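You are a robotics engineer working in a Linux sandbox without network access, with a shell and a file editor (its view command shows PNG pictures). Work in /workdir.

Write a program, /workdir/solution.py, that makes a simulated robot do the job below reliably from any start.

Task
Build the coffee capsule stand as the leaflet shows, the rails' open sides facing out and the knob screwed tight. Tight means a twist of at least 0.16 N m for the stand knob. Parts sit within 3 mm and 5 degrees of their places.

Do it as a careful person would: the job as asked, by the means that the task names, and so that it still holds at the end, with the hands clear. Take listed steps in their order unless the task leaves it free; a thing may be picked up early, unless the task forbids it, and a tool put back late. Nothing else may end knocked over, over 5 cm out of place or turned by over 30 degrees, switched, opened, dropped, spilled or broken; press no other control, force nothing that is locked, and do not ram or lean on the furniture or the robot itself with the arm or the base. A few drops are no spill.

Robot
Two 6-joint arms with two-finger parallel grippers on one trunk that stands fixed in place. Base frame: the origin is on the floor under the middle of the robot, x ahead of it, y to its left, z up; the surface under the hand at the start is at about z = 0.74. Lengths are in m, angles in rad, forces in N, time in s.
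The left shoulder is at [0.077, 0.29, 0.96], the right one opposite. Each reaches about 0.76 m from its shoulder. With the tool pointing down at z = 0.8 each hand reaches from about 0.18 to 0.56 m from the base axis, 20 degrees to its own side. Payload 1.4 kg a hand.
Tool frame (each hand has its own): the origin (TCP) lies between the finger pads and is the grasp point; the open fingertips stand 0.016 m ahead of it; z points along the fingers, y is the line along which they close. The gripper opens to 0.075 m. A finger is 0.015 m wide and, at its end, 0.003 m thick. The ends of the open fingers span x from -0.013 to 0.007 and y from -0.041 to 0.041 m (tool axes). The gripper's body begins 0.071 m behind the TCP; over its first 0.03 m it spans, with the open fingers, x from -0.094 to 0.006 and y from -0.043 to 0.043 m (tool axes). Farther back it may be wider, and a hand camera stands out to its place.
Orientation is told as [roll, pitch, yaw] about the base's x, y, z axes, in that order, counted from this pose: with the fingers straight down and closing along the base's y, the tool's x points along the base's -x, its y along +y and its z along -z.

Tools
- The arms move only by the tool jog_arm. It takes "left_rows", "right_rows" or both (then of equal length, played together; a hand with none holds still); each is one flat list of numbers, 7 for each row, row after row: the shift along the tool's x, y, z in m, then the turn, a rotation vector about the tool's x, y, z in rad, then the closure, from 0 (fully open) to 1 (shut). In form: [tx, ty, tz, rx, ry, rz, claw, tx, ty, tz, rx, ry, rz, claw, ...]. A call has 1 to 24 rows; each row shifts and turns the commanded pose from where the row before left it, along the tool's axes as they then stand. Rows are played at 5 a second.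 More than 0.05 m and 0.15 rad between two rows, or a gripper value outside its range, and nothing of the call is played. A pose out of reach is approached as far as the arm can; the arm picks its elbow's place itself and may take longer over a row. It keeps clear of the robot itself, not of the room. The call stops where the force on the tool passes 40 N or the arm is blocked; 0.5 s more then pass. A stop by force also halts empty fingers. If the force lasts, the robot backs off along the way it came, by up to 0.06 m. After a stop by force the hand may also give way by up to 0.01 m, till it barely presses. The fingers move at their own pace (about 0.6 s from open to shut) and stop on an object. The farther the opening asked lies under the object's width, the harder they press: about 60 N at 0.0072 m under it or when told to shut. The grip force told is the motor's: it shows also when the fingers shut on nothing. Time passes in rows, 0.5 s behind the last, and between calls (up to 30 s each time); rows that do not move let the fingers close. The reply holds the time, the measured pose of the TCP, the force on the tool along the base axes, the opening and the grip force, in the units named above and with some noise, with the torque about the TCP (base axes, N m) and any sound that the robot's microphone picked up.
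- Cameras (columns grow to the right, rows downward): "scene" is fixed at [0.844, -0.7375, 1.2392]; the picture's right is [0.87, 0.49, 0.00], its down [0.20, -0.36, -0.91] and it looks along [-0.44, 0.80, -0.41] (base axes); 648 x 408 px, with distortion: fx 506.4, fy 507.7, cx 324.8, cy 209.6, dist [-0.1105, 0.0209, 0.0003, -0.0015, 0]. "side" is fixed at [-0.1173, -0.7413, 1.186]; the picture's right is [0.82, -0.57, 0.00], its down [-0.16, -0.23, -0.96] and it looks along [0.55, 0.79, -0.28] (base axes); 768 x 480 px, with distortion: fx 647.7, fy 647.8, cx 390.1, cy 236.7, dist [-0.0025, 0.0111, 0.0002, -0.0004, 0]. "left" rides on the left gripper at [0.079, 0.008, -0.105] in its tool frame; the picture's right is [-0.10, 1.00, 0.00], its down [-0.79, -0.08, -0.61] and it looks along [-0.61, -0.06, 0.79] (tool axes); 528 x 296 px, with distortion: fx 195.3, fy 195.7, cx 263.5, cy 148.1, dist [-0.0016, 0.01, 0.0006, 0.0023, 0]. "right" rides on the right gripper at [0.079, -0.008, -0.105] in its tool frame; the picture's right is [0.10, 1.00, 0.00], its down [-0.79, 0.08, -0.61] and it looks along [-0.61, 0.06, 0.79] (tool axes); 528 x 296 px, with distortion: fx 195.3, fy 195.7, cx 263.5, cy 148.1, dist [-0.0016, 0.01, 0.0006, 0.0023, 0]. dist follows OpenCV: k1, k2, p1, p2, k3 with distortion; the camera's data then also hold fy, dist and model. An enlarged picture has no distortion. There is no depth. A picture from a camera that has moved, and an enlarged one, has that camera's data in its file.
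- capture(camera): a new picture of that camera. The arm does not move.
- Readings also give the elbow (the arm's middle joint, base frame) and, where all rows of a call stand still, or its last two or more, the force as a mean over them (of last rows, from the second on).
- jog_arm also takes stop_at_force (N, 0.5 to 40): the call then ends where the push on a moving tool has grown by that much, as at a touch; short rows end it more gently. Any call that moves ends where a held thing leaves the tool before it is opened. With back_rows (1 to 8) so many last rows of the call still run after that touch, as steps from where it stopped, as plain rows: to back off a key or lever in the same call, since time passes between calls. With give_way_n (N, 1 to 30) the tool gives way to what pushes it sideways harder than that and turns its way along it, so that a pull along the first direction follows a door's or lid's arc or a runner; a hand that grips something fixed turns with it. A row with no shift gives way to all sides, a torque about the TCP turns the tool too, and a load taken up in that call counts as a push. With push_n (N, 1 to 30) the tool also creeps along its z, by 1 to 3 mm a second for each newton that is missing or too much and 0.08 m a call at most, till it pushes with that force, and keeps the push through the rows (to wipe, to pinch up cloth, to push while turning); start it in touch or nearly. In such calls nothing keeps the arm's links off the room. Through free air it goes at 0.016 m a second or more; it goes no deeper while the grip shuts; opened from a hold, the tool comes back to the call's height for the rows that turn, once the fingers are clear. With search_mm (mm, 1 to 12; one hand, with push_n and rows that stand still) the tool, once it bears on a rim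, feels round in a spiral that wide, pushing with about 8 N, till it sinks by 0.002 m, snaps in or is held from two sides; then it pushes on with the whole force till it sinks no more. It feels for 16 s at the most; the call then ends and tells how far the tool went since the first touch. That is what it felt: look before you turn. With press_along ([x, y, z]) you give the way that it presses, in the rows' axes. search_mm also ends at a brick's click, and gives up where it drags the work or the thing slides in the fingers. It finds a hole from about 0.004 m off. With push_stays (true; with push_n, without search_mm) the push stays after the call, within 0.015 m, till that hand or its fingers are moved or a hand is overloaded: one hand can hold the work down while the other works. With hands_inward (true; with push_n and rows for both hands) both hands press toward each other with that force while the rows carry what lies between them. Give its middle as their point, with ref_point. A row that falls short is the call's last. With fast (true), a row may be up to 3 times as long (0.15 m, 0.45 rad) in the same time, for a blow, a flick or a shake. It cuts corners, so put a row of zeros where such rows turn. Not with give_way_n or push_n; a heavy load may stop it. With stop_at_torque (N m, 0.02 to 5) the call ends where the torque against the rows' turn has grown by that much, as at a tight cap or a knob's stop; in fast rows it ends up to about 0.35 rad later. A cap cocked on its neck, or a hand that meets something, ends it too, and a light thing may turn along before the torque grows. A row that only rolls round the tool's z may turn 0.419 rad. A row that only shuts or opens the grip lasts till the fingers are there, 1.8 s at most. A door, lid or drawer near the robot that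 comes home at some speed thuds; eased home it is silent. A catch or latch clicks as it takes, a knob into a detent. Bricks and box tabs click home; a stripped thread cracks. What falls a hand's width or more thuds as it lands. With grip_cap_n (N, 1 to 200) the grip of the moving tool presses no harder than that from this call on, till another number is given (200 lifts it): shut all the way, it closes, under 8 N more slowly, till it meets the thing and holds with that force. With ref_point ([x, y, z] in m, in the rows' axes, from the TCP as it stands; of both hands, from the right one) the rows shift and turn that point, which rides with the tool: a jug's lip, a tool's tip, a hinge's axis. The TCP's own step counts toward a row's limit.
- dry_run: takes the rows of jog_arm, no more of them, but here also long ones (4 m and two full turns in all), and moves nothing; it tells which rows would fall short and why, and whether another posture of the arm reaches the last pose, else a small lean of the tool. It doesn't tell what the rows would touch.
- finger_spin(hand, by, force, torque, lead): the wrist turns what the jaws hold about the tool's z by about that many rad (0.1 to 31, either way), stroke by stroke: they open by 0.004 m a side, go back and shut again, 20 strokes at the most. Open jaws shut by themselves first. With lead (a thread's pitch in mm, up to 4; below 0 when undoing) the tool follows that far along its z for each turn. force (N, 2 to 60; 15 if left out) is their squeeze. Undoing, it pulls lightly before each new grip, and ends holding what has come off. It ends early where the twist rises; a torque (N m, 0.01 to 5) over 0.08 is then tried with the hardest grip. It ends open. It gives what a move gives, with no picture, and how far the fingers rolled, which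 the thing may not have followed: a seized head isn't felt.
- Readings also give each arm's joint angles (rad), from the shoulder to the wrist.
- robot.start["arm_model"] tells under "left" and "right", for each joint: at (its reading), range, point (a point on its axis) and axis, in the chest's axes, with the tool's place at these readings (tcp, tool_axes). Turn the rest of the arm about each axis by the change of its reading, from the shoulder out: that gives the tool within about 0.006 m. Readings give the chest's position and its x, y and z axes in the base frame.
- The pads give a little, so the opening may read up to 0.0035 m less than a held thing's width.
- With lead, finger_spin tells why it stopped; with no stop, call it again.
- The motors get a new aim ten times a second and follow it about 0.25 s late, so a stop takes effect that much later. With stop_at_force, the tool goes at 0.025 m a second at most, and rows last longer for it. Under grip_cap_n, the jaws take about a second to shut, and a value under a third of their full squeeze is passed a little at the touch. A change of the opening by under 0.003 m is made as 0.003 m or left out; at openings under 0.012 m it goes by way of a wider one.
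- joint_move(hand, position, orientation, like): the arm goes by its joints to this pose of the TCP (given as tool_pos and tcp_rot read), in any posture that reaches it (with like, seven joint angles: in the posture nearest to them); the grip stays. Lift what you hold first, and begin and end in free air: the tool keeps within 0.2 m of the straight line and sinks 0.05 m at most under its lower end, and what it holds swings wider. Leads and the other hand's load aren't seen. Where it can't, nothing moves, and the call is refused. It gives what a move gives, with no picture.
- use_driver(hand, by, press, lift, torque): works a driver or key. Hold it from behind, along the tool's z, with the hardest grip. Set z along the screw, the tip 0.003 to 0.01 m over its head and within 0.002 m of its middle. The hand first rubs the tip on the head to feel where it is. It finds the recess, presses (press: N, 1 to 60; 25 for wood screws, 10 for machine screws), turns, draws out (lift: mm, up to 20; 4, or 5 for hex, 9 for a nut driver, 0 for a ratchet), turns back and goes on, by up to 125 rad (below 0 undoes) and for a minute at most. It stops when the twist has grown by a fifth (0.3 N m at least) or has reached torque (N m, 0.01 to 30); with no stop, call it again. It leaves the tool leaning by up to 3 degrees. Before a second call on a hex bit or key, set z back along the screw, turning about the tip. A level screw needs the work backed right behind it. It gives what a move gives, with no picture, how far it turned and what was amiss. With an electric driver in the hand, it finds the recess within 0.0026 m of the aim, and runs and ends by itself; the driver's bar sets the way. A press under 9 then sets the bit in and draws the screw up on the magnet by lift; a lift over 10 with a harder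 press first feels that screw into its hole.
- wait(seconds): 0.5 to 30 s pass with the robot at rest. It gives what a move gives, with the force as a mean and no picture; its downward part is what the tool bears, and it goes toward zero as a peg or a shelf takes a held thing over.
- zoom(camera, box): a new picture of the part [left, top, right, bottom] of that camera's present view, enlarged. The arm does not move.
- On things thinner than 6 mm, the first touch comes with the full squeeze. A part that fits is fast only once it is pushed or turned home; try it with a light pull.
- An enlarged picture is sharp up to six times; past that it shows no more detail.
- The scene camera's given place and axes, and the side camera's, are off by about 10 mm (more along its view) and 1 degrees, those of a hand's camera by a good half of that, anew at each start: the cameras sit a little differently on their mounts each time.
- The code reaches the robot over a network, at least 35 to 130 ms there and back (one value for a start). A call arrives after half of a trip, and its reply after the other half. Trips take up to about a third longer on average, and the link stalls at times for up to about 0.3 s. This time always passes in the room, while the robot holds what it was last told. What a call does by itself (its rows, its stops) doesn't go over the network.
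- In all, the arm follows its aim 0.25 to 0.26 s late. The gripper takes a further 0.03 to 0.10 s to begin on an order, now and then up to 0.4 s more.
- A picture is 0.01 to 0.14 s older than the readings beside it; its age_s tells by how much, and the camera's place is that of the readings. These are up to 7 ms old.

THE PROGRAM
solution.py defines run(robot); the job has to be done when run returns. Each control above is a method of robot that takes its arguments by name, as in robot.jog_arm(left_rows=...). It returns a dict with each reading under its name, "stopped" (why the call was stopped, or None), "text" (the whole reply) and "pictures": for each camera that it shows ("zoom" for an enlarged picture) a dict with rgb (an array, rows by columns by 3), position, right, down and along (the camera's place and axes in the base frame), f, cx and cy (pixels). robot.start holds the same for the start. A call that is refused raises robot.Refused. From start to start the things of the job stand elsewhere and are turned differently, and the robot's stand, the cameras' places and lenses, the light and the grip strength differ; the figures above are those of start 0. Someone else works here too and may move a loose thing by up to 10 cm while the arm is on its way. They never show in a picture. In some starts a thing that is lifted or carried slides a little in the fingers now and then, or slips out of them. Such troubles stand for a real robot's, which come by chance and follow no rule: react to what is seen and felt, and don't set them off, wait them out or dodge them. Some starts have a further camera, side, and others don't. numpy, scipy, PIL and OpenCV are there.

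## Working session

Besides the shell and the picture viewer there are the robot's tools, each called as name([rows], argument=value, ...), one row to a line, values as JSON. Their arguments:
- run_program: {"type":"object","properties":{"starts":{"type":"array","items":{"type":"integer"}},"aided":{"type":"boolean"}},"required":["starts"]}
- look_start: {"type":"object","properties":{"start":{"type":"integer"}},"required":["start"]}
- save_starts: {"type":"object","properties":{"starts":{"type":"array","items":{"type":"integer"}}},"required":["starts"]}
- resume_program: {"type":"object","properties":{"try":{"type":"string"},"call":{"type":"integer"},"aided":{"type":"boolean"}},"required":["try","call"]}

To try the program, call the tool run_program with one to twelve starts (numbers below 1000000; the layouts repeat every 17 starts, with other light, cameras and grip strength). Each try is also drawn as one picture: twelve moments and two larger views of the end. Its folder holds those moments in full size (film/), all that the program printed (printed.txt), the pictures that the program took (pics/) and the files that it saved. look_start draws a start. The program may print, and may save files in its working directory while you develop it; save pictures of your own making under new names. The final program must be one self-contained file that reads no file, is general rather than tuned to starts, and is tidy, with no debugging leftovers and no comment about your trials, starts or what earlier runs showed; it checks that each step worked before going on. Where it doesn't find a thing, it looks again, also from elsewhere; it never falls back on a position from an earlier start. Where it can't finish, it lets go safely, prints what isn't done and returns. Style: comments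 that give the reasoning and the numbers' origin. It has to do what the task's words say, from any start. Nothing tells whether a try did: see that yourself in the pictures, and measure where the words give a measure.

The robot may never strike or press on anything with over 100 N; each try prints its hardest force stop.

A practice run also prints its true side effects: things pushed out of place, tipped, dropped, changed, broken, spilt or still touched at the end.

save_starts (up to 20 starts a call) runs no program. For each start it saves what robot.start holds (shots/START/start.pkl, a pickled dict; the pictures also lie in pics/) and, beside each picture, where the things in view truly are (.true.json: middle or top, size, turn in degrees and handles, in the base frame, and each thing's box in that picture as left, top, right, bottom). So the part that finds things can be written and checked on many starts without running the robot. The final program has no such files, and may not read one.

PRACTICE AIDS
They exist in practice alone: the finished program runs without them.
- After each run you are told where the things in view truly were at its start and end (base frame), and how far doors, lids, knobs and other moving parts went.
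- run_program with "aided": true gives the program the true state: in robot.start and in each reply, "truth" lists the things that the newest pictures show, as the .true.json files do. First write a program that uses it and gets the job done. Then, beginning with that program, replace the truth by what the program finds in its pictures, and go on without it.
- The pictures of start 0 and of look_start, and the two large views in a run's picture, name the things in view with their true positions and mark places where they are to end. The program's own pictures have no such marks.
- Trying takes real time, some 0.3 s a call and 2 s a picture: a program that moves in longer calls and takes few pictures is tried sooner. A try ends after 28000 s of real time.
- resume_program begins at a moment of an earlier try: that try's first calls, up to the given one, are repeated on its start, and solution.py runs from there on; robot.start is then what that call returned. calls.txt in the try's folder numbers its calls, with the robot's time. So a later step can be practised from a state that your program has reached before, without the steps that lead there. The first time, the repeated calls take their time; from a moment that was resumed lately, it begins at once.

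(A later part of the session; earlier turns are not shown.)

View /workdir/runs/040_start320/film.png

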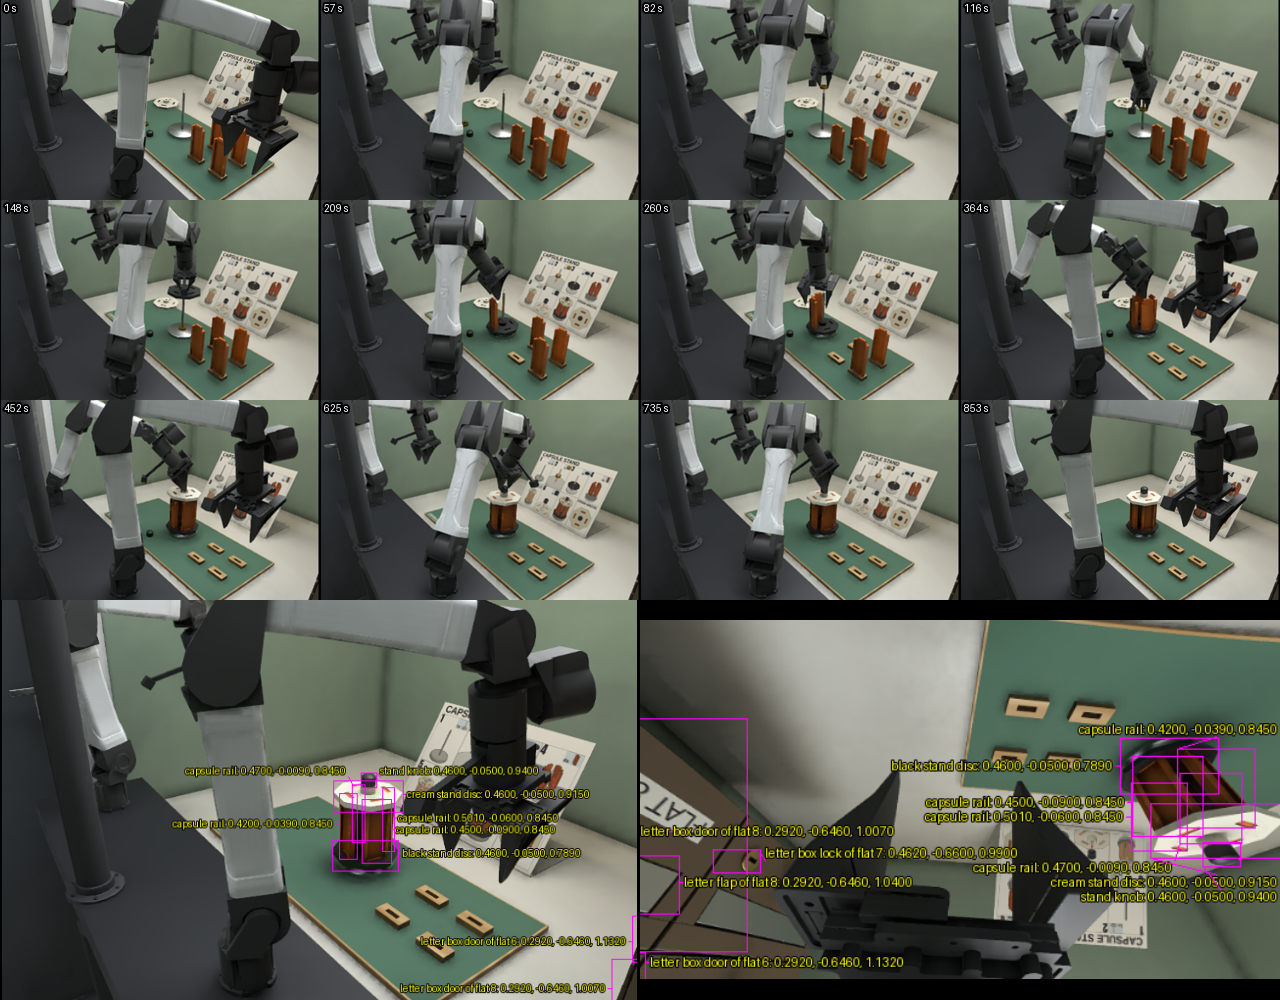

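View /workdir/runs/040_start324/film.png

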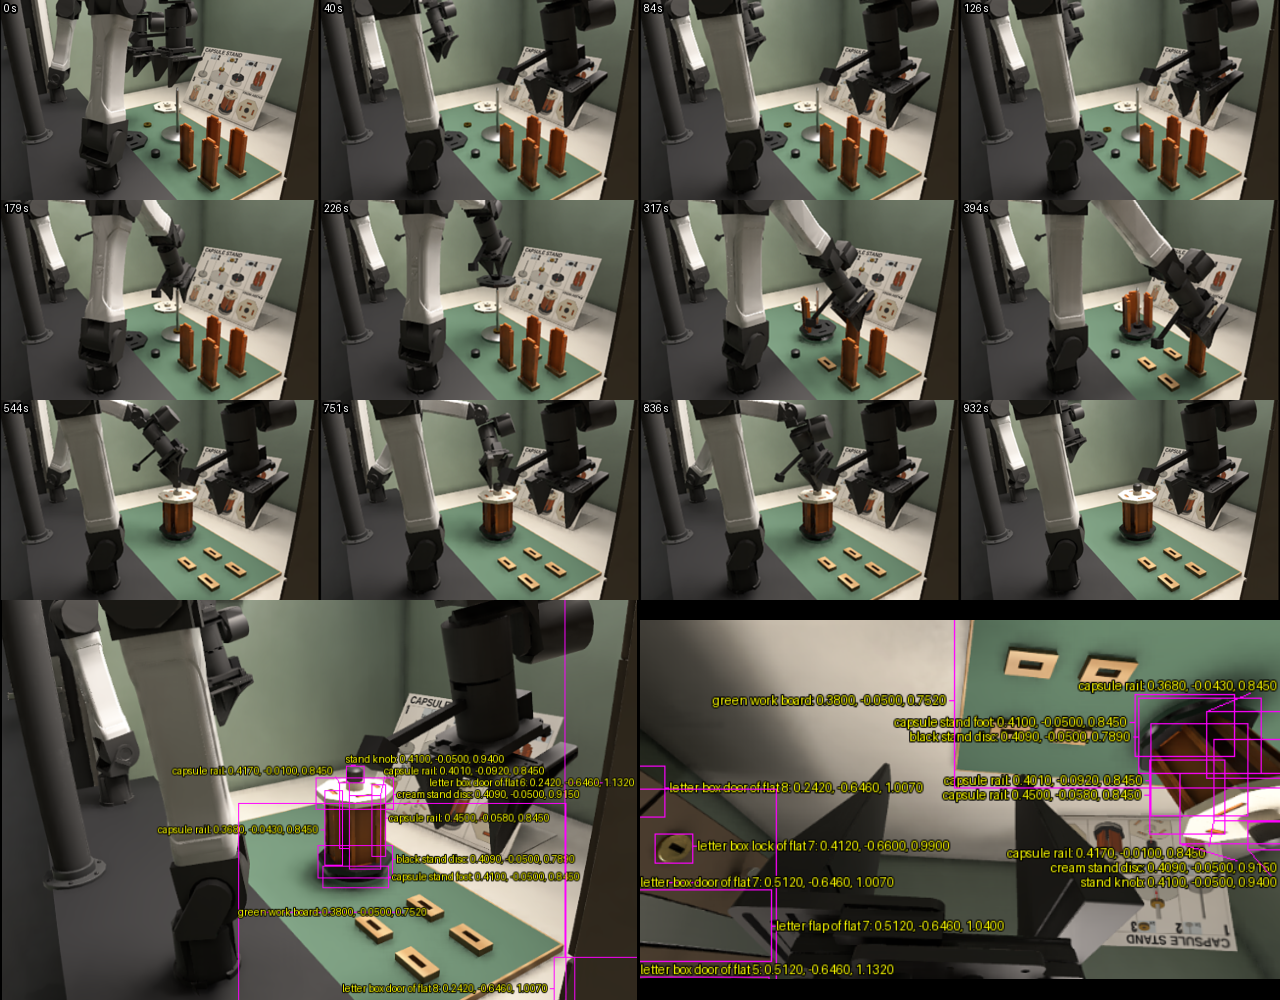

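```bash
cd /workdir; cmp solution.py runs/040_start313/solution.py && echo same; grep -n -i -E "trial|earlier run|start [0-9]|starts|debug|todo|fixme|was seen|observed|in practice|truth|aided|pickle|np\.load|np\.save|imread|imwrite|open\(|time\.sleep|print\(" solution.py; sed -n 1,330p solution.py
```

```text
same
1039:        The fit starts from many places, as an edge in the background can catch it. Tells if it worked.
1349:    def trial(self, arm, part, pose, close, views):
1380:        trials = [self.trial(arm, part, pose, close, views) for pose in poses]
1381:        merit, best, sure = max(trials, key=lambda trial: trial[0])
1383:            trials.append(self.trial(arm, part, best @ upright([-3.5 * MM, 0, 0], np.pi), close, views))
1384:            merit, best, sure = max(trials, key=lambda trial: trial[0])
2413:                print(f"Trying again: {trouble}.")
2430:        print(f"The stand is built; the knob took {job.twist:.2f} N m.")
2432:        print(f"Stopped, as {trouble}. Not done: " + ", ".join(p.name for p in job.to_do()))
"""Builds the coffee capsule stand: bearing, black disc, four rails, cream disc and knob.

The fits leave about 0.5 mm, while the arms' readings are off by millimetres and degrees. So all
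is measured with the hand cameras, by fitting models of the parts to the pictures: the hand
against the board, each part where it lies, and the part in the fingers together with its seat.
Each part is looked at again once it is in. After any mishap the hand is emptied, the stand is
checked, and the part is looked for afresh.

Lengths are in m and angles in rad unless said otherwise; a pose is a 4 x 4 matrix.
"""

import contextlib
import functools
import heapq
import itertools

import cv2
import numpy as np
from numpy.linalg import inv
from scipy.optimize import least_squares
from scipy.spatial import ConvexHull, KDTree
from scipy.spatial.transform import Rotation

MM = 0.001
DEG = np.pi / 180
UP = np.array([0.0, 0.0, 1.0])
END_FOR_END = np.diag([1.0, -1.0, -1.0, 1.0])       # half a turn about x, which leaves a rail as it is


# ---------------------------------------------------------------------------
# Rigid motions
# ---------------------------------------------------------------------------

def rot(vector):
    return cv2.Rodrigues(np.asarray(vector, float))[0]


def rotvec(R):
    return Rotation.from_matrix(R).as_rotvec()


def frame(place=(0, 0, 0), R=np.eye(3)):
    T = np.eye(4)
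    T[:3, :3], T[:3, 3] = R, place
    return T


def upright(place, yaw=0.0):
    return frame(place, rot([0, 0, yaw]))


def apply(T, points):
    return np.asarray(points, float) @ T[:3, :3].T + T[:3, 3]


def nudged(T, step):
    """T shifted by step[:3] and turned about its own origin by step[3:], in outer axes."""
    return frame(T[:3, 3] + step[:3], rot(step[3:]) @ T[:3, :3])


def offset(A, B):
    """The step that nudges A to B."""
    return np.r_[B[:3, 3] - A[:3, 3], rotvec(B[:3, :3] @ A[:3, :3].T)]


def raised(T, height):
    return frame(height * UP) @ T


def norm(v):
    return np.linalg.norm(v, axis=-1)


def unit(v):
    return v / np.maximum(norm(v), 1e-12)[..., None]


def wrap(angle, period=2 * np.pi):
    return (angle + period / 2) % period - period / 2


def bearing_of(v):
    return np.arctan2(v[1], v[0])


def level(angle):
    return np.array([np.cos(angle), np.sin(angle), 0.0])


def tilt_of(T):
    return np.arccos(np.clip(T[2, 2], -1, 1))


# ---------------------------------------------------------------------------
# Shapes: what the parts look like, in mm, measured in enlarged pictures
# ---------------------------------------------------------------------------

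class Shape:
    """Edges that show in a picture, and convex solids that hide what is behind them."""

    def __init__(self, spacing=0.7, channels=(1, 1, 1)):
        self.spacing, self.channels = spacing * MM, np.array(channels, np.float32)
        self.points, self.tangents = np.zeros((0, 3)), np.zeros((0, 3))
        self.labels = np.zeros(0, int)
        self.barrels, self.crests, self.solids = [], [], []

    def _edge(self, points, tangents):
        self.labels = np.r_[self.labels, np.full(len(points), self.labels.max(initial=-1) + 1)]
        self.points = np.vstack([self.points, points])
        self.tangents = np.vstack([self.tangents, np.broadcast_to(tangents, points.shape)])

    def line(self, *corners):
        for a, b in itertools.pairwise(np.array(corners, float) * MM):
            n = max(2, int(norm(b - a) / self.spacing))
            self._edge(a + np.outer((np.arange(n) + 1) / (n + 1), b - a), unit(b - a))

    def loop(self, outline, z):
        self.line(*[(x, y, z) for x, y in [*outline, outline[0]]])

    def circle(self, radius, z):
        a = np.linspace(0, 2 * np.pi, int(2 * np.pi * radius * MM / self.spacing), endpoint=False)
        self._edge(np.c_[radius * np.cos(a), radius * np.sin(a), z + 0 * a] * MM,
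                   np.c_[-np.sin(a), np.cos(a), 0 * a])

    def barrel(self, radius, z0, z1):
        """A round flank: its outline depends on where it is seen from."""
        self.barrels.append((radius * MM, np.arange((z0 + 0.5) * MM, z1 * MM, self.spacing)))

    def crest(self, radius, z):
        """A blunt rim: only its far side shows, against the background, and not from above."""
        self.crests.append((radius * MM, z * MM))

    def solid(self, corners):
        corners = np.array(corners, float) * MM
        planes = np.unique(ConvexHull(corners).equations.round(7), axis=0)
        self.solids.append((planes, corners))

    def block(self, outline, z0, z1):
        self.solid([(x, y, z) for x, y in outline for z in (z0, z1)])

    def prism(self, outline, z0, z1):
        self.block(outline, z0, z1)
        self.loop(outline, z0)
        self.loop(outline, z1)
        for x, y in outline:
            self.line((x, y, z0), (x, y, z1))

    def edges_from(self, eye):
        points, tangents, labels = [self.points], [self.tangents], [self.labels]
        for (radius, z), side in itertools.product(self.barrels, (-1, 1)):
            if norm(eye[:2]) > 1.2 * radius:
                a = bearing_of(eye) + side * np.arccos(radius / norm(eye[:2]))
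                points.append(radius * level(a) + np.outer(z, UP))
                tangents.append(np.tile(UP, (len(z), 1)))
                labels.append(np.full(len(z), 500 + len(labels)))
        for radius, z in self.crests if abs(eye[2]) < 1.2 * norm(eye[:2]) else ():
            a = bearing_of(-eye) + np.arange(-1, 1, self.spacing / radius)
            points.append(np.c_[radius * np.cos(a), radius * np.sin(a), z + 0 * a])
            tangents.append(np.c_[-np.sin(a), np.cos(a), 0 * a])
            labels.append(np.full(len(a), 500 + len(labels)))
        return np.vstack(points), np.vstack(tangents), np.concatenate(labels)

    def hides(self, eye, points, skin):
        """Which sight lines pass through a solid that is grown by skin."""
        hidden = np.zeros(len(points), bool)
        rays = points - eye
        aims = unit(rays)
        for planes, corners in self.solids:
            middle = corners.mean(0)
            near = norm(np.cross(aims, middle - eye)) < norm(corners - middle).max() + abs(skin)
            near &= ~hidden
            if near.any():
                height = planes[:, :3] @ eye + planes[:, 3] - skin
                rate = rays[near] @ planes[:, :3].T + 1e-13
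                t = -height / rate
                enters = np.where(rate < 0, t, 0).max(1)
                leaves = np.where(rate > 0, t, 1).min(1)
                hidden[near] = np.maximum(enters, 0) < np.minimum(leaves, 1)
        return hidden

    def distance(self, points):
        """A lower bound of the distance to the solids; below 0 inside."""
        return np.min([(points @ p[:, :3].T + p[:, 3]).max(-1) for p, _ in self.solids], axis=0)

    def cloud(self):
        """Points about 9 mm apart all over the solids, so that the 10 mm rod can't slip through."""
        cloud = []
        for _, corners in self.solids:
            for a, b, c in corners[ConvexHull(corners).simplices]:
                n = int(norm(np.array([a - b, b - c, c - a])).max() / 0.007) + 1
                i, j = np.tril_indices(n + 1)
                cloud.append(a + np.outer((i - j) / n, b - a) + np.outer(j / n, c - a))
        cloud = np.vstack([corners for _, corners in self.solids] + cloud)
        return cloud[np.unique((cloud / 0.009).round(), axis=0, return_index=True)[1]]

    def core(self):
        """A few points spread evenly a little inside the outline."""
        points = self.cloud[np.linspace(0, len(self.cloud) - 1, 47).astype(int)]
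        return points + 0.15 * (points.mean(0) - points)

    def radius(self):
        return max(norm(corners).max() for _, corners in self.solids)


def oblong(x0, x1, y0, y1):
    return [(x0, y0), (x1, y0), (x1, y1), (x0, y1)]


def polygon(radius, sides=20):
    a = (np.arange(sides) + 0.5) * 2 * np.pi / sides
    return list(zip(radius * np.cos(a), radius * np.sin(a)))


MAT = (-186, 126, -346, 346)        # the green mat's edges, from the rod
OCTAGON = polygon(62 / np.cos(np.pi / 8), 8)    # a disc's outline


def mat_shape():
    # In red alone the wooden rim looks like the table, so that one sharp edge is left.
    s = Shape(2, channels=(1.7, 0, 0))
    s.loop(oblong(*MAT), 0)
    return s


def foot_shape():
    s = Shape()
    for radius, z in ((60, 2), (60, 12), (5, 16), (5, 176.2), (2, 186.3)):
        s.circle(radius, z)
    s.barrel(5, 16, 176)
    s.block(polygon(60, 32), 0, 12)
    s.block(polygon(5, 12), 12, 176.2)
    s.block(polygon(3, 8), 176, 185.3)
    return s


def holder_shape():
    s = Shape(1)
    s.prism(oblong(-13.9, 13.9, -29.9, 29.9), 0, 11.8)
    return s


def rail_shape():
    """Origin: midway between the tabs. The open side faces -x."""
    s = Shape()
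    half = 57.5
    section = [(3.9, 25.9), (-7.4, 25.9), (-7.4, 19.6), (-4.5, 19.6), (-4.5, 23), (0, 23)]
    section += [(x, -y) for x, y in reversed(section)]
    wide, narrow = oblong(-4, 4, -14, 14), oblong(-2.25, 2.25, -12.25, 12.25)
    s.block(oblong(0, 3.9, -25.9, 25.9), -half, half)
    for side in (-1, 1):
        s.block(oblong(-7.4, 3.9, 19.6 * side, 25.9 * side), -half, half)
        for x, y in section[:3]:
            s.line((x, y * side, -half), (x, y * side, half))
        s.loop(section, half * side)
        s.prism(wide, half * side, 64.6 * side)
        s.loop(narrow, 67.6 * side)
        s.solid([(*c, 64.6 * side) for c in wide] + [(*c, 67.6 * side) for c in narrow])
    return s


def disc_shape():
    """Origin: the middle of the underside. The slots lie across +-x and +-y."""
    s = Shape()
    s.prism(OCTAGON, 0, 10.8)
    for k in range(4):
        turn = rot([0, 0, k * np.pi / 2])[:2, :2]
        s.loop([turn @ c for c in oblong(35.5, 44.5, -14.5, 14.5)], 10.8)
    for radius, z in ((15, 10.8), (15, 24.9), (5.4, 24.9)):
        s.circle(radius, z)
    s.barrel(15, 10.8, 24.9)
    s.block(polygon(15), 10, 24.9)
    return s


def ring_shape():
    s = Shape(0.4)
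    for radius, z in ((16, 0), (16, 3.1), (16, 5.9), (16, 9), (5.4, 9)):
        s.circle(radius, z)
    s.block(polygon(16), 0, 9)
    return s


def knob_shape():
    s = Shape(0.4)
    s.circle(14, 0)
    s.circle(14, 17.9)
    s.barrel(14.2, 0, 17.9)
    s.crest(9, 21.95)
    s.solid([(*c, z) for r, z in ((14, 0), (14, 17.9), (9, 21.95)) for c in polygon(r)])
    return s


@functools.cache
def hand_shape(opening):
    """In the tool's frame. The outline of the fingers serves to find the camera's mount."""
    s = Shape(0.5)
    for side in (-1, 1):
        def at(x, thickness, z):
            return x, side * (opening / 2 + thickness), z
        s.line(at(6.5, 2.55, 15), at(6.5, 7.45, -11.8), at(6.5, 15, -30))
        s.line(at(-6.85, 0.1, 15), at(-22.8, 0.3, -4), at(-39.6, 1.6, -24))
        s.line(at(5.5, 0.1, 16), at(-5, 0.1, 16))
        s.line(at(6, 0.2, 15.8), at(6, 1.7, 15.8))
        sections = [(-6, 2.4, 16), (-30, 7.5, -12), (-70, 26, -50), (-94, 28, -58)]
        for pair in itertools.pairwise(sections):
            s.solid([at(x, t, z) for back, thickness, z in pair for x in (back, 6.5) for t in (0, thickness)])
    s.block(oblong(-95, 7, -opening / 2 - 30, opening / 2 + 30), -71, -52)
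    s.block(oblong(-95, 7, -45, 45), -102, -57)
    return s


def wrist_shape():
    """In the tool's frame: the wrist, the camera's bar and the camera."""
    s = Shape()
    s.block([(x - 44, y) for x, y in polygon(34, 8)], -200, -100)
    s.block(oblong(-20, 85, -12, 12), -128, -110)
    s.block(oblong(70, 108, -23, 23), -135, -96)
    return s


@functools.cache
def link_shapes():
    """The forearm's lower half, and the link after it with its motor. Each ends at z = 0."""
    forearm, knuckle = Shape(), Shape()
    forearm.block(polygon(38, 8), -120, 30)
    knuckle.block(oblong(-95, -25, -32, 32), -60, 32)
    return forearm, knuckle
```

```bash
cd /workdir; wc -l dev/[a-h]_*.py; grep -n "^class \|^def " solution.py | tail -30
```

```text
    91 dev/a_geom.py
   239 dev/b_shapes.py
   265 dev/c_vision.py
   299 dev/d_arm.py
   276 dev/e_bench.py
   267 dev/f_find.py
   479 dev/g_hands.py
   517 dev/h_job.py
  2433 total
592:def share_met(traces, body=None):
602:class Trouble(Exception):
606:class Hopeless(Exception):
615:def attitude(heading, lean):
620:def heading_of(T):
624:def lean_of(T):
628:def steps(A, B, shift, turn):
635:def camera_pose(picture):
640:class Linkage:
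703:class ReadingError:
757:class Arm:
914:def spread(across, height, tilt, yaw):
919:def room_shape():
930:def trunk_shape():
937:def eaves_shape():
944:def turned(tilt, step, period=360):
954:class Part(Body):
983:class Bench:
1177:def grid(xs, ys, z=0.0):
1188:class Finder(Bench):
1456:def hold_on(part, heading, lean):
1462:def top_end_held(in_hand):
1467:def firmly_held(rail):
1473:def flattened(part, pose):
1479:def drawn_back(T, up, back):
1483:def swung(T, angle):
1488:class Hands(Finder):
1929:def inward_lean(rail, slot):
1933:class Job(Hands):
2426:def run(robot):
```

```bash
cd /workdir; sed -n 1915,2433p solution.py | head -c 29500
```

```text
        self.rise(arm)
        part.lose()


# ---------------------------------------------------------------------------
# The job, in the leaflet's order
# ---------------------------------------------------------------------------

RUNNING_GRIP = 18       # N; the knob slips in it at about 0.2 N m, which spares the thread
TIGHT = 0.16            # N m, from the task
ENOUGH = 1.4 * TIGHT    # as measured, which is uncertain by about 0.03 N m
UPRIGHT = 2 * DEG       # a rail that leans less than this drops back on its shoulders


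def inward_lean(rail, slot):
    return np.arcsin(rail.pose[:3, 2] @ slot.pose[:3, 0])


class Job(Hands):
    def __init__(self, robot):
        super().__init__(robot)
        self.twist, self.at_hand = 0.0, None

    def seats(self, part):
        """Where the part may go. A rail's open side, its -x, faces away from the rod."""
        if part in self.rails:
            slots = [Body("slot", None, frame(R=R) @ frame([-SLOT_RADIUS, 0, PLATE + RAIL_HALF]), self.black)
                     for R in turned(0, 90)]
            return [s for s in slots if not any(r.seat and norm(r.place - s.place) < 0.02 for r in self.rails)]
        height = {self.ring: RING_SEAT, self.black: BLACK_SEAT, self.cream: CREAM_SEAT, self.knob: KNOB_START}[part]
        if part is self.cream:
            return [Body("seat", None, upright(height * UP, bearing_of(self.black.local[:3, 0]) + k * np.pi / 2),
                         self.foot) for k in range(4)]
        return [Body("seat", None, frame(height * UP, R), self.foot) for R in turned(0, 30)]

    def sits_in(self, part, seat):
        """Within the task's 3 mm and 5 degrees, less a margin for the measurement.

        A rail may still lean toward the rod, till the cream disc is due.
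        """
        miss = offset(seat.pose, part.pose)
        if part is self.knob:
            return self.on_rod(part) and (miss[2] < -1 * MM or tilt_of(part.pose) < 4.5 * DEG)
        if part in self.rails and not self.cream.seat:
            shoulders = apply(part.pose, -RAIL_HALF * UP) - apply(seat.pose, -RAIL_HALF * UP)
            return norm(shoulders) < 3.5 * MM and norm(miss[3:]) < 12 * DEG and inward_lean(part, seat) > -4 * DEG
        if self.on_rod(part):
            miss[:2] = 0
        if part in (self.ring, self.black):
            miss[3:] = tilt_of(part.pose), 0, 0
        return norm(miss[:3]) < 2.5 * MM and norm(miss[3:]) < 4.5 * DEG

    def build_in(self, part):
        """Counts the part as built in, if it is in one of its seats."""
        part.seat = None
        seat = next((s for s in self.seats(part) if self.sits_in(part, s)), None)
        if seat:
            self.suppose(part, seat)
        else:
            part.put(part.pose)
        return seat is not None

    def suppose(self, part, seat):
        """Takes the part to be right in the seat, but for the play that it has there."""
        part.put(part.pose, seat.parent)
        part.seat = seat
        if part is self.knob:
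            part.local = frame(part.local[2, 3] * UP)
        elif part not in self.rails:
            part.local = frame(seat.local[:3, 3], part.local[:3, :3])
        elif abs(inward_lean(part, seat)) < UPRIGHT:
            part.local = seat.local

    def face_stand(self, arm, topped):
        """Takes the open hand to a hand's width off the stand; higher, if the cream disc may be on it."""
        heading, height = arm.toward(self.foot.place), 0.235 if topped else 0.175
        views = [frame(self.foot.place - back * level(heading) + height * UP, attitude(heading, 18 * DEG))
                 for back in (0.1, 0.13, 0.16, 0.2)]
        self.travel(arm, next((T for T in views if arm.slack(T) > 0.015), views[-1]))
        arm.grip(WIDE_OPEN)

    def inspect(self, arm, part=None):
        """Checks the stand, its rails and the part that was just let go."""
        self.face_stand(arm, part is self.cream or self.cream.seat)
        if part:
            part.seat = None
            self.suppose(part, min(self.seats(part), key=lambda s: norm(s.place - part.place)))
        if part is None or part in self.rails:
            self.sight_stand(arm)
        # Once the cream disc is known to be on, the rails are captive.
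        captive = self.cream.seat and part is not self.cream
        checked = {r: spread(1, 0.5, 1, 2) for r in self.rails if r.seat and not captive}
        if part:
            checked[part] = spread(2 if part in self.rails else 0.2, 3, 2, 5)
        if checked:
            main = part or min(checked, key=lambda r: norm(r.place - arm.camera.place))
            closer = np.vstack([p.outline for p in (checked if main in self.rails else [main])])
            traces = self.sight(arm, main, checked[main], closer, self.looseness() | checked, least=-1)
            for p in checked:
                hidden = p is not part and sum(len(t.points) for t in traces if t.body is p) < 60
                if not (hidden or share_met(traces, p) > 0.55) or not self.build_in(p):
                    p.lose()
        for p in checked:
            if not p.seat:
                raise Trouble(f"the {p.name} is not in its seat")

    def sight_stand(self, arm):
        # Loaded on one side, the black disc rocks by up to 3 degrees and takes the rails along.
        top, loose = self.top(), {p: 3 * doubt for p, doubt in self.looseness().items()}
        if top is self.black:
            with contextlib.suppress(Trouble):
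                return self.sight(arm, top, loose[top], others=loose, least=0.85)
            self.find_turn(arm)
        try:
            return self.sight(arm, top, loose[top], others=loose, least=0.45)
        except Trouble:
            self.foot.lose()
            raise

    def find_turn(self, arm):
        """The carousel may have spun. The disc's outline repeats every 45 degrees, so the rails count too."""
        riders = [p for p in self.parts if p.rides_on(self.black)]
        view, scene, start, turns = arm.picture(self.foot.outline), self.scene(arm), self.black.local, []
        fine, odds = np.arange(-3, 3.1, 1.5) * DEG, view.edge_odds[3]
        for coarse in np.arange(-180, 180, 7.5) * DEG:
            self.black.local = upright((0, 0, 0), coarse) @ start
            support = sum(Trace(view, p, scene).support(odds, np.array([self.spun(p.pose, a) for a in fine]))
                          for p in riders)
            turns.append((support.max() - 0.02 * abs(coarse), coarse + fine[support.argmax()]))
        self.black.local = upright((0, 0, 0), max(turns)[1]) @ start

    def find_stand(self):
        top = self.top()
        probe, local = Part(top.name, top.shape, top.colour, top.rests), frame() if top is self.foot else top.local
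        probe.last_pose = (self.board.pose if self.foot.last_pose is None else self.foot.last_pose) @ local
        if not self.search(probe, self.busy, height=local[2, 3]):
            raise Hopeless("the stand is nowhere to be seen")
        self.foot.put(upright([*probe.place[:2], BOARD_Z], bearing_of((probe.pose @ inv(local))[:3, 0])))
        loose = self.looseness() | {self.foot: spread(3, 0.01, 0.01, 0.01)}
        self.sight(self.busy, top, loose[top], others=loose, least=0.45)

    def spun(self, T, angle):
        """T turned round the rod."""
        return upright(self.foot.place, angle) @ frame(-self.foot.place) @ T

    def arc(self, T, angle):
        return [self.spun(T, a) for a in np.linspace(0, angle, int(abs(angle) / 0.125) + 2)[1:]]

    def turn_to_front(self, slot):
        """The turn after which the slot faces the right arm, which fetches the rails."""
        return wrap(self.right.toward(self.foot.place) - bearing_of(slot.pose[:3, 0]))

    def sweep(self, slot, slots):
        """How far to turn a rail in that slot, so that it and the next free slot flank the front."""
        behind = [wrap(self.turn_to_front(slot) - self.turn_to_front(s)) for s in slots if s is not slot]
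        nearest = min(behind, key=lambda angle: abs(angle - 10 * DEG))
        return self.turn_to_front(slot) - np.sign(nearest) * 45 * DEG

    def turn_carousel(self, arm, angle):
        """The black disc runs on its bearing, so a rail in its slot serves as a crank."""
        arm.relax()
        arm.move(*self.arc(raised(arm.pose, -2 * MM), angle))
        self.black.local = upright((0, 0, 0), angle) @ self.black.local

    def bring_slot_round(self):
        """Takes a rail that is already in and turns a free slot toward the front by it."""
        wanted = min(map(self.turn_to_front, self.seats(self.rails[0])), key=abs, default=-45 * DEG)
        angles = np.copysign(np.clip(abs(wanted), 25 * DEG, np.array([90, 70, 45, 25]) * DEG), wanted)
        cranks = [r for r in self.rails if r.seat]
        for angle, rail in itertools.product(dict.fromkeys([*angles, -angles[2]]), cranks):
            plan = self.plan(rail, [rail], 0, lambda start: self.arc(start.pose, angle))
            if plan:
                arm, hold, _ = plan
                self.grasp(arm, rail, hold)
                self.turn_carousel(arm, angle)
                self.let_go(arm)
                self.withdraw(arm)
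                return self.inspect(arm, rail)
        raise Trouble("no free slot can be reached")

    def stand_up(self, rail):
        """The fingers go down astride the rod and open against the tabs of two opposite rails."""
        def astride(height):
            return frame(self.foot.place + height * UP - R @ PAD, R)

        options = []
        for arm, side, askew, lean in itertools.product(self.arms, (-90, 90), (-15, 0, 15), range(25, 56, 5)):
            R = attitude(bearing_of(rail.pose[:3, 0]) + (side + askew) * DEG, lean * DEG)
            options.append((self.strain(arm, astride(ROD_TOP + 0.025)) + abs(askew) / 15, arm, R))
        cost, arm, R = min(options, key=lambda option: option[0])
        if cost == np.inf:
            return self.bring_slot_round()
        if arm is not self.busy:
            self.inspect(arm)       # from close by, too little of the board shows to place a hand
        arm.grip(40)
        self.travel(arm, astride(ROD_TOP + 0.02))
        for height in (ROD_TOP + 0.005, ROD_TOP - 0.012):
            loose = self.looseness()
            self.sight(arm, self.foot, loose[self.foot], others=loose, least=0.3)
            arm.settle(astride(height), across=1 * MM)
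        # The fingertips are now just over the tabs. A light grip finds the rod and centres the hand.
        arm.grip(0, 8)
        if not 5 < arm.opening < 12:
            arm.grip(40)
            raise Trouble("the rod is not between the fingers")
        arm.relax()
        arm.grip(17)        # 3.5 mm off the rod, and as much off a leaning rail
        between_tabs = raised(arm.pose, astride(CREAM_SEAT + 6 * MM)[2, 3] - arm.pose[2, 3])
        arm.shift(offset(arm.pose, between_tabs))
        arm.settle(between_tabs, across=1.5 * MM)
        if offset(arm.pose, between_tabs)[2] < -4 * MM:
            raise Trouble("the fingers do not get between the rails")
        arm.relax()
        for gap in (40, 63):        # the backs of the fingers end 1 mm short of upright rails
            arm.grip(gap, 10)
        self.withdraw(arm)
        self.inspect(arm)

    def mount(self, part):
        """One try at getting the part from where it lies into its seat."""
        part.last_pose = part.pose
        goals, depth = self.seats(part), TAB
        if part in (self.ring, self.black):
            for goal in goals:
                goal.local[2, 3] = THREADED
        if part not in self.rails:
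            depth = ROD_TOP - goals[0].local[2, 3]
        rise = depth + 0.02
        sweeping = (part in self.rails and len(goals) > 1
                    and self.plan(part, goals, rise, lambda slot: self.arc(slot.pose, self.sweep(slot, goals))))
        plan = sweeping or self.plan(part, goals, rise)
        if not plan:
            return self.make_reachable(part)
        arm, hold, goal = plan
        self.grasp(arm, part, hold)
        self.carry(arm, raised(goal.pose, rise))
        if part is self.knob:
            self.start_thread(arm, goal, depth)
            return self.screw(arm)
        sag = self.insert(arm, goal, depth)
        if sweeping:
            self.turn_carousel(arm, self.sweep(goal, goals))
        if part in (self.ring, self.black):
            self.slide_down(arm, sag)
        else:
            self.let_go(arm)
        self.withdraw(arm)
        self.inspect(arm, part)

    def slide_down(self, arm, sag):
        """Leads the part down till the rod nears the gripper's body, 73 mm behind the pads.

        From there the rod guides it to its seat.
        """
        part = arm.load
        height = ROD_TOP - part.grip[2] - min(0.07 / np.cos(lean_of(arm.pose)), 0.1)
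        yaw = bearing_of(part.pose[:3, 0])
        while height < THREADED:
            goal = upright(self.foot.place + height * UP, yaw)
            T = goal @ inv(part.local)
            if arm.slack(T) > 0.005 and self.clearance(arm, T, [part, self.foot], part.width + TAKE_GAP) > 6 * MM:
                self.lower(arm, goal, sag, 0.012)
                break
            height += 0.005
        self.let_go(arm, TAKE_GAP)
        part.put(upright(part.place, yaw))

    def ready(self, part):
        """Tells if the part is a rail that can be taken from a holder."""
        return part in self.rails and self.in_holder(part.pose) and bool(self.picks(part, self.working_holds(part)))

    def make_reachable(self, part):
        """No one hold serves both ends, so either the part or its seat has to be moved first."""
        part.failures += 1
        if self.ready(part):
            return self.bring_slot_round()
        picks = self.makeshift_picks(part)
        if not picks:
            return self.shove(part)
        _, arm, hold = picks[0]
        self.grasp(arm, part, hold)
        self.put_aside(arm)
        if tilt_of(part.pose) > 5 * DEG:
            part.lose()

    # -- the knob --

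    def knob_grip(self, heading, lean):
        return frame([*self.foot.place[:2], self.knob.place[2]]) @ hold_on(self.knob, heading, lean)

    def stroke_for(self, arm):
        """(half the stroke, lean): the widest turn about the rod that the leaning hand can make.

        An upright hand, which finger_spin would need, seldom reaches the top of the rod.
        """
        middle = arm.toward(self.foot.place)
        away = [self.knob, self.foot, self.cream, self.other(arm).hand, self.other(arm).wrist]
        for half, lean in itertools.product(np.arange(55, 14, -5) * DEG, np.array([35, 40, 45, 50]) * DEG):
            ends = [self.knob_grip(middle + k * half, lean) for k in (-1, 0, 1)]
            if all(arm.slack(T) > 0.02 and self.clearance(arm, T, away) > 0.008 for T in ends):
                return half, lean
        return 0, 0

    def twist_read(self, arm):
        """The torque against a clockwise turn, with the wrist's own friction in it."""
        return float(arm.value("torque")[2])

    def sight_knob(self, arm):
        self.sight(arm, self.knob, spread(0.2, 1, 0.5, 0.01), others=self.looseness())

    def leave_knob(self, arm):
        self.let_go(arm, 12)
        self.knob.put(frame([*self.foot.place[:2], self.knob.place[2]]), self.foot)

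    def start_thread(self, arm, goal, depth):
        """Sets the knob on the stud and turns it in the same grip, till it withstands a light pull."""
        for _ in range(3):
            self.insert(arm, goal, depth)
            T = frame([*self.foot.place[:2], self.knob.place[2]], goal.pose[:3, :3]) @ inv(self.knob.local)
            way = [T, *itertools.takewhile(lambda T: arm.slack(T) > 0.01, self.arc(T, -60 * DEG))]
            arm.move(*[arm.linkage.pressing(T, 1.5) for T in way])
            # The joints' friction takes up to 2.5 N of the pull; the foot alone weighs more than all of it.
            arm.move(arm.linkage.pressing(way[-1], -4.5))
            caught = self.knob.place[2] < BOARD_Z + ROD_TOP + 3 * MM
            if caught:
                arm.move(way[-1])
                self.leave_knob(arm)
                return self.rise(arm)
            arm.move(raised(T, 0.015))
        raise Trouble("the knob's thread does not catch")

    def screw(self, arm):
        """Runs the knob down stroke by stroke, about six turns of a 1 mm thread, then tightens it."""
        arm = max(self.arms, key=lambda a: (self.stroke_for(a)[0], -self.stroke_for(a)[1], a is arm))
        (half, lean), middle = self.stroke_for(arm), arm.toward(self.foot.place)
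        if not half:
            raise Trouble("no hand can turn the knob")
        arm.grip(self.knob.width + 12)
        self.travel(arm, raised(self.knob_grip(middle, lean), 0.025))
        # A look at both ends of the stroke, so that the hand circles the rod without pulling at it.
        for turn, height in ((0, 0.025), (0, 0), (-half, 0)):
            arm.move(*self.arc(raised(self.knob_grip(middle, lean), height), turn), speed=0.06)
            self.sight_knob(arm)
        heights, running, seated = [], [0.0], False
        while len(heights) < 14 or heights[-14] - heights[-1] > 0.7 * MM:
            # Toward the stroke's ends the stretched arm's friction swamps the twist, so the
            # tightening is done in the middle.
            start = middle + (15 * DEG if seated else half)
            arm.move(*self.arc(self.knob_grip(heading_of(arm.pose), lean), wrap(start - heading_of(arm.pose))))
            self.sight_knob(arm)
            heights.append(self.knob.local[2, 3])
            arm.settle(self.knob_grip(start, lean), across=1 * MM)
            self.close_on(arm, self.knob, RUNNING_GRIP)
            if seated:
                self.twist, seated = self.tighten(arm, np.clip(np.median(running), 0.05, 0.1)), False
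            else:
                way = self.arc(self.knob_grip(start, lean), -2 * half)
                seated = self.run_down(arm, way, heights[-1] < KNOB_SEAT + 1.2 * MM, running)
            self.leave_knob(arm)
            if self.twist > ENOUGH:
                self.withdraw(arm)
                return self.inspect(arm, self.knob)
        raise Trouble("the knob does not run down its thread")

    def run_down(self, arm, way, near_seat, running):
        """One stroke; tells if the knob met its seat. The torques read on the way are added to running.

        Near the seat the stroke goes in pieces, to end soon after the twist has risen.
        """
        for piece in np.array_split(way, min(8, len(way)) if near_seat else 1):
            arm.move(*[arm.linkage.pressing(T, 0.7) for T in piece], rest=2)
            if near_seat and self.twist_read(arm) > 0.14:
                return True
            running.append(self.twist_read(arm))
        return False

    def tighten(self, arm, friction):
        """Winds the soft wrist up a little at a time, to well over the twist asked for. Returns that twist.

        The hand presses down meanwhile, or the foot would turn on the mat at about 0.3 N m.
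        friction is what the torque read while the knob ran free. One reading scatters by
        0.06 N m, so the mean of four counts.
        """
        arm.relax()
        arm.grip(0, 55)
        T, twists, most, wanted = arm.pose, [0.0] * 4, 0.0, 1.75 * TIGHT
        last_heading = heading_of(T) - 40 * DEG
        while len(twists) < 36 and most < wanted and wrap(heading_of(T) - last_heading) > 0:
            T = self.arc(T, -np.clip(wanted + 0.08 - twists[-1], 0, 0.36) / Linkage.STIFFNESS[-1])[-1]
            arm.move(arm.linkage.pressing(T, 4), speed=0.04, rest=3)
            twists.append(self.twist_read(arm) - friction)
            most = max(most, np.mean(twists[-4:]))
        arm.relax()
        arm.grip(0, RUNNING_GRIP)
        return most

    # -- the whole --

    def to_do(self):
        return [p for p in self.parts[1:] if not p.seat or (p is self.knob and self.twist < ENOUGH)]

    def next_part(self):
        """The rails may go in any order. One that has fallen is easier to get once the others are
        gone, so it waits, unless it lies against the stand.
        """
        def delay(rail):
            if rail.known and self.in_holder(rail.pose):
                return 0 if self.ready(rail) else 3
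            if rail.known and self.makeshift_picks(rail):
                return np.sign(norm((rail.outline - self.foot.place)[:, :2]).min() - 0.07)
            return 3

        part = self.to_do()[0]
        if part in self.rails:
            return min((r for r in self.rails if not r.seat), key=lambda r: delay(r) + r.failures // 2)
        return part

    def lodgings(self, part):
        """Spots where a part that was lost at the stand may be: in a seat, or askew on the rod's shoulder."""
        if part.known or part.last_pose is None or norm((part.last_pose[:3, 3] - self.foot.place)[:2]) > 0.06:
            return []
        poses = [seat.pose for seat in self.seats(part)]
        if part in self.rails:
            return [[pose] for pose in poses]
        caught = [frame(self.foot.place + (SHOULDER - 7 * MM) * UP, T[:3, :3] @ rot([0, 8 * DEG, 0])) for T in poses]
        return [poses[:4]] if part is self.knob else [poses[:4], caught]

    def advance(self):
        """Finds what is lost, then goes at the next part that is not yet built in."""
        if not self.foot.known:
            self.find_stand()
        # Large things first: once known, their hubs and rims can't be taken for the small ones.
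        for lost in sorted(self.parts, key=lambda p: -p.shape.radius):
            if not lost.known:
                self.search(lost, self.busy, self.lodgings(lost))
        part = self.at_hand = self.next_part()
        if not part.known:
            raise Hopeless(f"the {part.name} is nowhere to be seen")
        leaning = [rail for rail in self.rails if part is self.cream and inward_lean(rail, rail.seat) > UPRIGHT]
        if leaning:
            self.stand_up(leaning[0])
        elif not self.build_in(part):
            self.mount(part)
        elif part is self.knob:
            part.seat = None
            self.screw(self.busy)

    def empty(self, arm):
        """What is well down the rod, or on its thread, is let go there; all else is put aside."""
        part = arm.load
        depth = {self.ring: 0.022, self.black: 0.022, self.knob: 0.002}.get(part, np.inf)
        if arm.holding and not (self.on_rod(part) and part.place[2] < BOARD_Z + ROD_TOP - depth):
            with contextlib.suppress(Trouble):
                self.put_aside(arm)
            if arm.holding:
                try:
                    self.lay_down(arm)
                except Trouble:
                    self.lower(arm, raised(part.pose, -0.25), arm.lead, 0.01)
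        if arm.holding:
            self.let_go(arm)
            self.withdraw(arm)
        if part:
            part.lose()
            arm.load = None
        self.withdraw(arm)

    def uncover(self):
        """A cream disc that was lost over the rails may hide them. Unless it is in its seat, it comes off."""
        cream = self.cream
        self.face_stand(self.busy, topped=True)
        if self.search(cream, self.busy, self.lodgings(cream)) and self.on_rod(cream):
            if not (all(rail.seat for rail in self.rails) and self.build_in(cream)):
                self.make_reachable(cream)

    def recover(self):
        """Empties the hand, checks the stand and forgets the part, so that it is looked for afresh."""
        self.empty(self.busy)
        if self.at_hand in self.to_do():
            self.at_hand.failures += 1
            self.at_hand.lose()
        if self.foot.known:
            if self.lodgings(self.cream):
                self.uncover()
            self.inspect(self.busy)

    def build(self):
        self.find_board()
        troubled = False
        for _ in range(45):
            try:
                if troubled:
                    self.recover()
                    troubled = False
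                if not self.to_do():
                    return
                self.advance()
            except Trouble as trouble:
                print(f"Trying again: {trouble}.")
                troubled = True
        raise Trouble("too many tries have failed")

    def hands_off(self):
        with contextlib.suppress(Trouble):
            if self.busy.load:
                self.empty(self.busy)
        for arm in self.arms:
            with contextlib.suppress(Trouble):
                self.park(arm)


def run(robot):
    job = Job(robot)
    try:
        job.build()
        print(f"The stand is built; the knob took {job.twist:.2f} N m.")
    except (Trouble, Hopeless) as trouble:
        print(f"Stopped, as {trouble}. Not done: " + ", ".join(p.name for p in job.to_do()))
    job.hands_off()
```

```bash
cd /workdir; sed -n 2340,2433p solution.py
```

```text
        return [poses[:4]] if part is self.knob else [poses[:4], caught]

    def advance(self):
        """Finds what is lost, then goes at the next part that is not yet built in."""
        if not self.foot.known:
            self.find_stand()
        # Large things first: once known, their hubs and rims can't be taken for the small ones.
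        for lost in sorted(self.parts, key=lambda p: -p.shape.radius):
            if not lost.known:
                self.search(lost, self.busy, self.lodgings(lost))
        part = self.at_hand = self.next_part()
        if not part.known:
            raise Hopeless(f"the {part.name} is nowhere to be seen")
        leaning = [rail for rail in self.rails if part is self.cream and inward_lean(rail, rail.seat) > UPRIGHT]
        if leaning:
            self.stand_up(leaning[0])
        elif not self.build_in(part):
            self.mount(part)
        elif part is self.knob:
            part.seat = None
            self.screw(self.busy)

    def empty(self, arm):
        """What is well down the rod, or on its thread, is let go there; all else is put aside."""
        part = arm.load
        depth = {self.ring: 0.022, self.black: 0.022, self.knob: 0.002}.get(part, np.inf)
        if arm.holding and not (self.on_rod(part) and part.place[2] < BOARD_Z + ROD_TOP - depth):
            with contextlib.suppress(Trouble):
                self.put_aside(arm)
            if arm.holding:
                try:
                    self.lay_down(arm)
                except Trouble:
                    self.lower(arm, raised(part.pose, -0.25), arm.lead, 0.01)
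        if arm.holding:
            self.let_go(arm)
            self.withdraw(arm)
        if part:
            part.lose()
            arm.load = None
        self.withdraw(arm)

    def uncover(self):
        """A cream disc that was lost over the rails may hide them. Unless it is in its seat, it comes off."""
        cream = self.cream
        self.face_stand(self.busy, topped=True)
        if self.search(cream, self.busy, self.lodgings(cream)) and self.on_rod(cream):
            if not (all(rail.seat for rail in self.rails) and self.build_in(cream)):
                self.make_reachable(cream)

    def recover(self):
        """Empties the hand, checks the stand and forgets the part, so that it is looked for afresh."""
        self.empty(self.busy)
        if self.at_hand in self.to_do():
            self.at_hand.failures += 1
            self.at_hand.lose()
        if self.foot.known:
            if self.lodgings(self.cream):
                self.uncover()
            self.inspect(self.busy)

    def build(self):
        self.find_board()
        troubled = False
        for _ in range(45):
            try:
                if troubled:
                    self.recover()
                    troubled = False
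                if not self.to_do():
                    return
                self.advance()
            except Trouble as trouble:
                print(f"Trying again: {trouble}.")
                troubled = True
        raise Trouble("too many tries have failed")

    def hands_off(self):
        with contextlib.suppress(Trouble):
            if self.busy.load:
                self.empty(self.busy)
        for arm in self.arms:
            with contextlib.suppress(Trouble):
                self.park(arm)


def run(robot):
    job = Job(robot)
    try:
        job.build()
        print(f"The stand is built; the knob took {job.twist:.2f} N m.")
    except (Trouble, Hopeless) as trouble:
        print(f"Stopped, as {trouble}. Not done: " + ", ".join(p.name for p in job.to_do()))
    job.hands_off()
```

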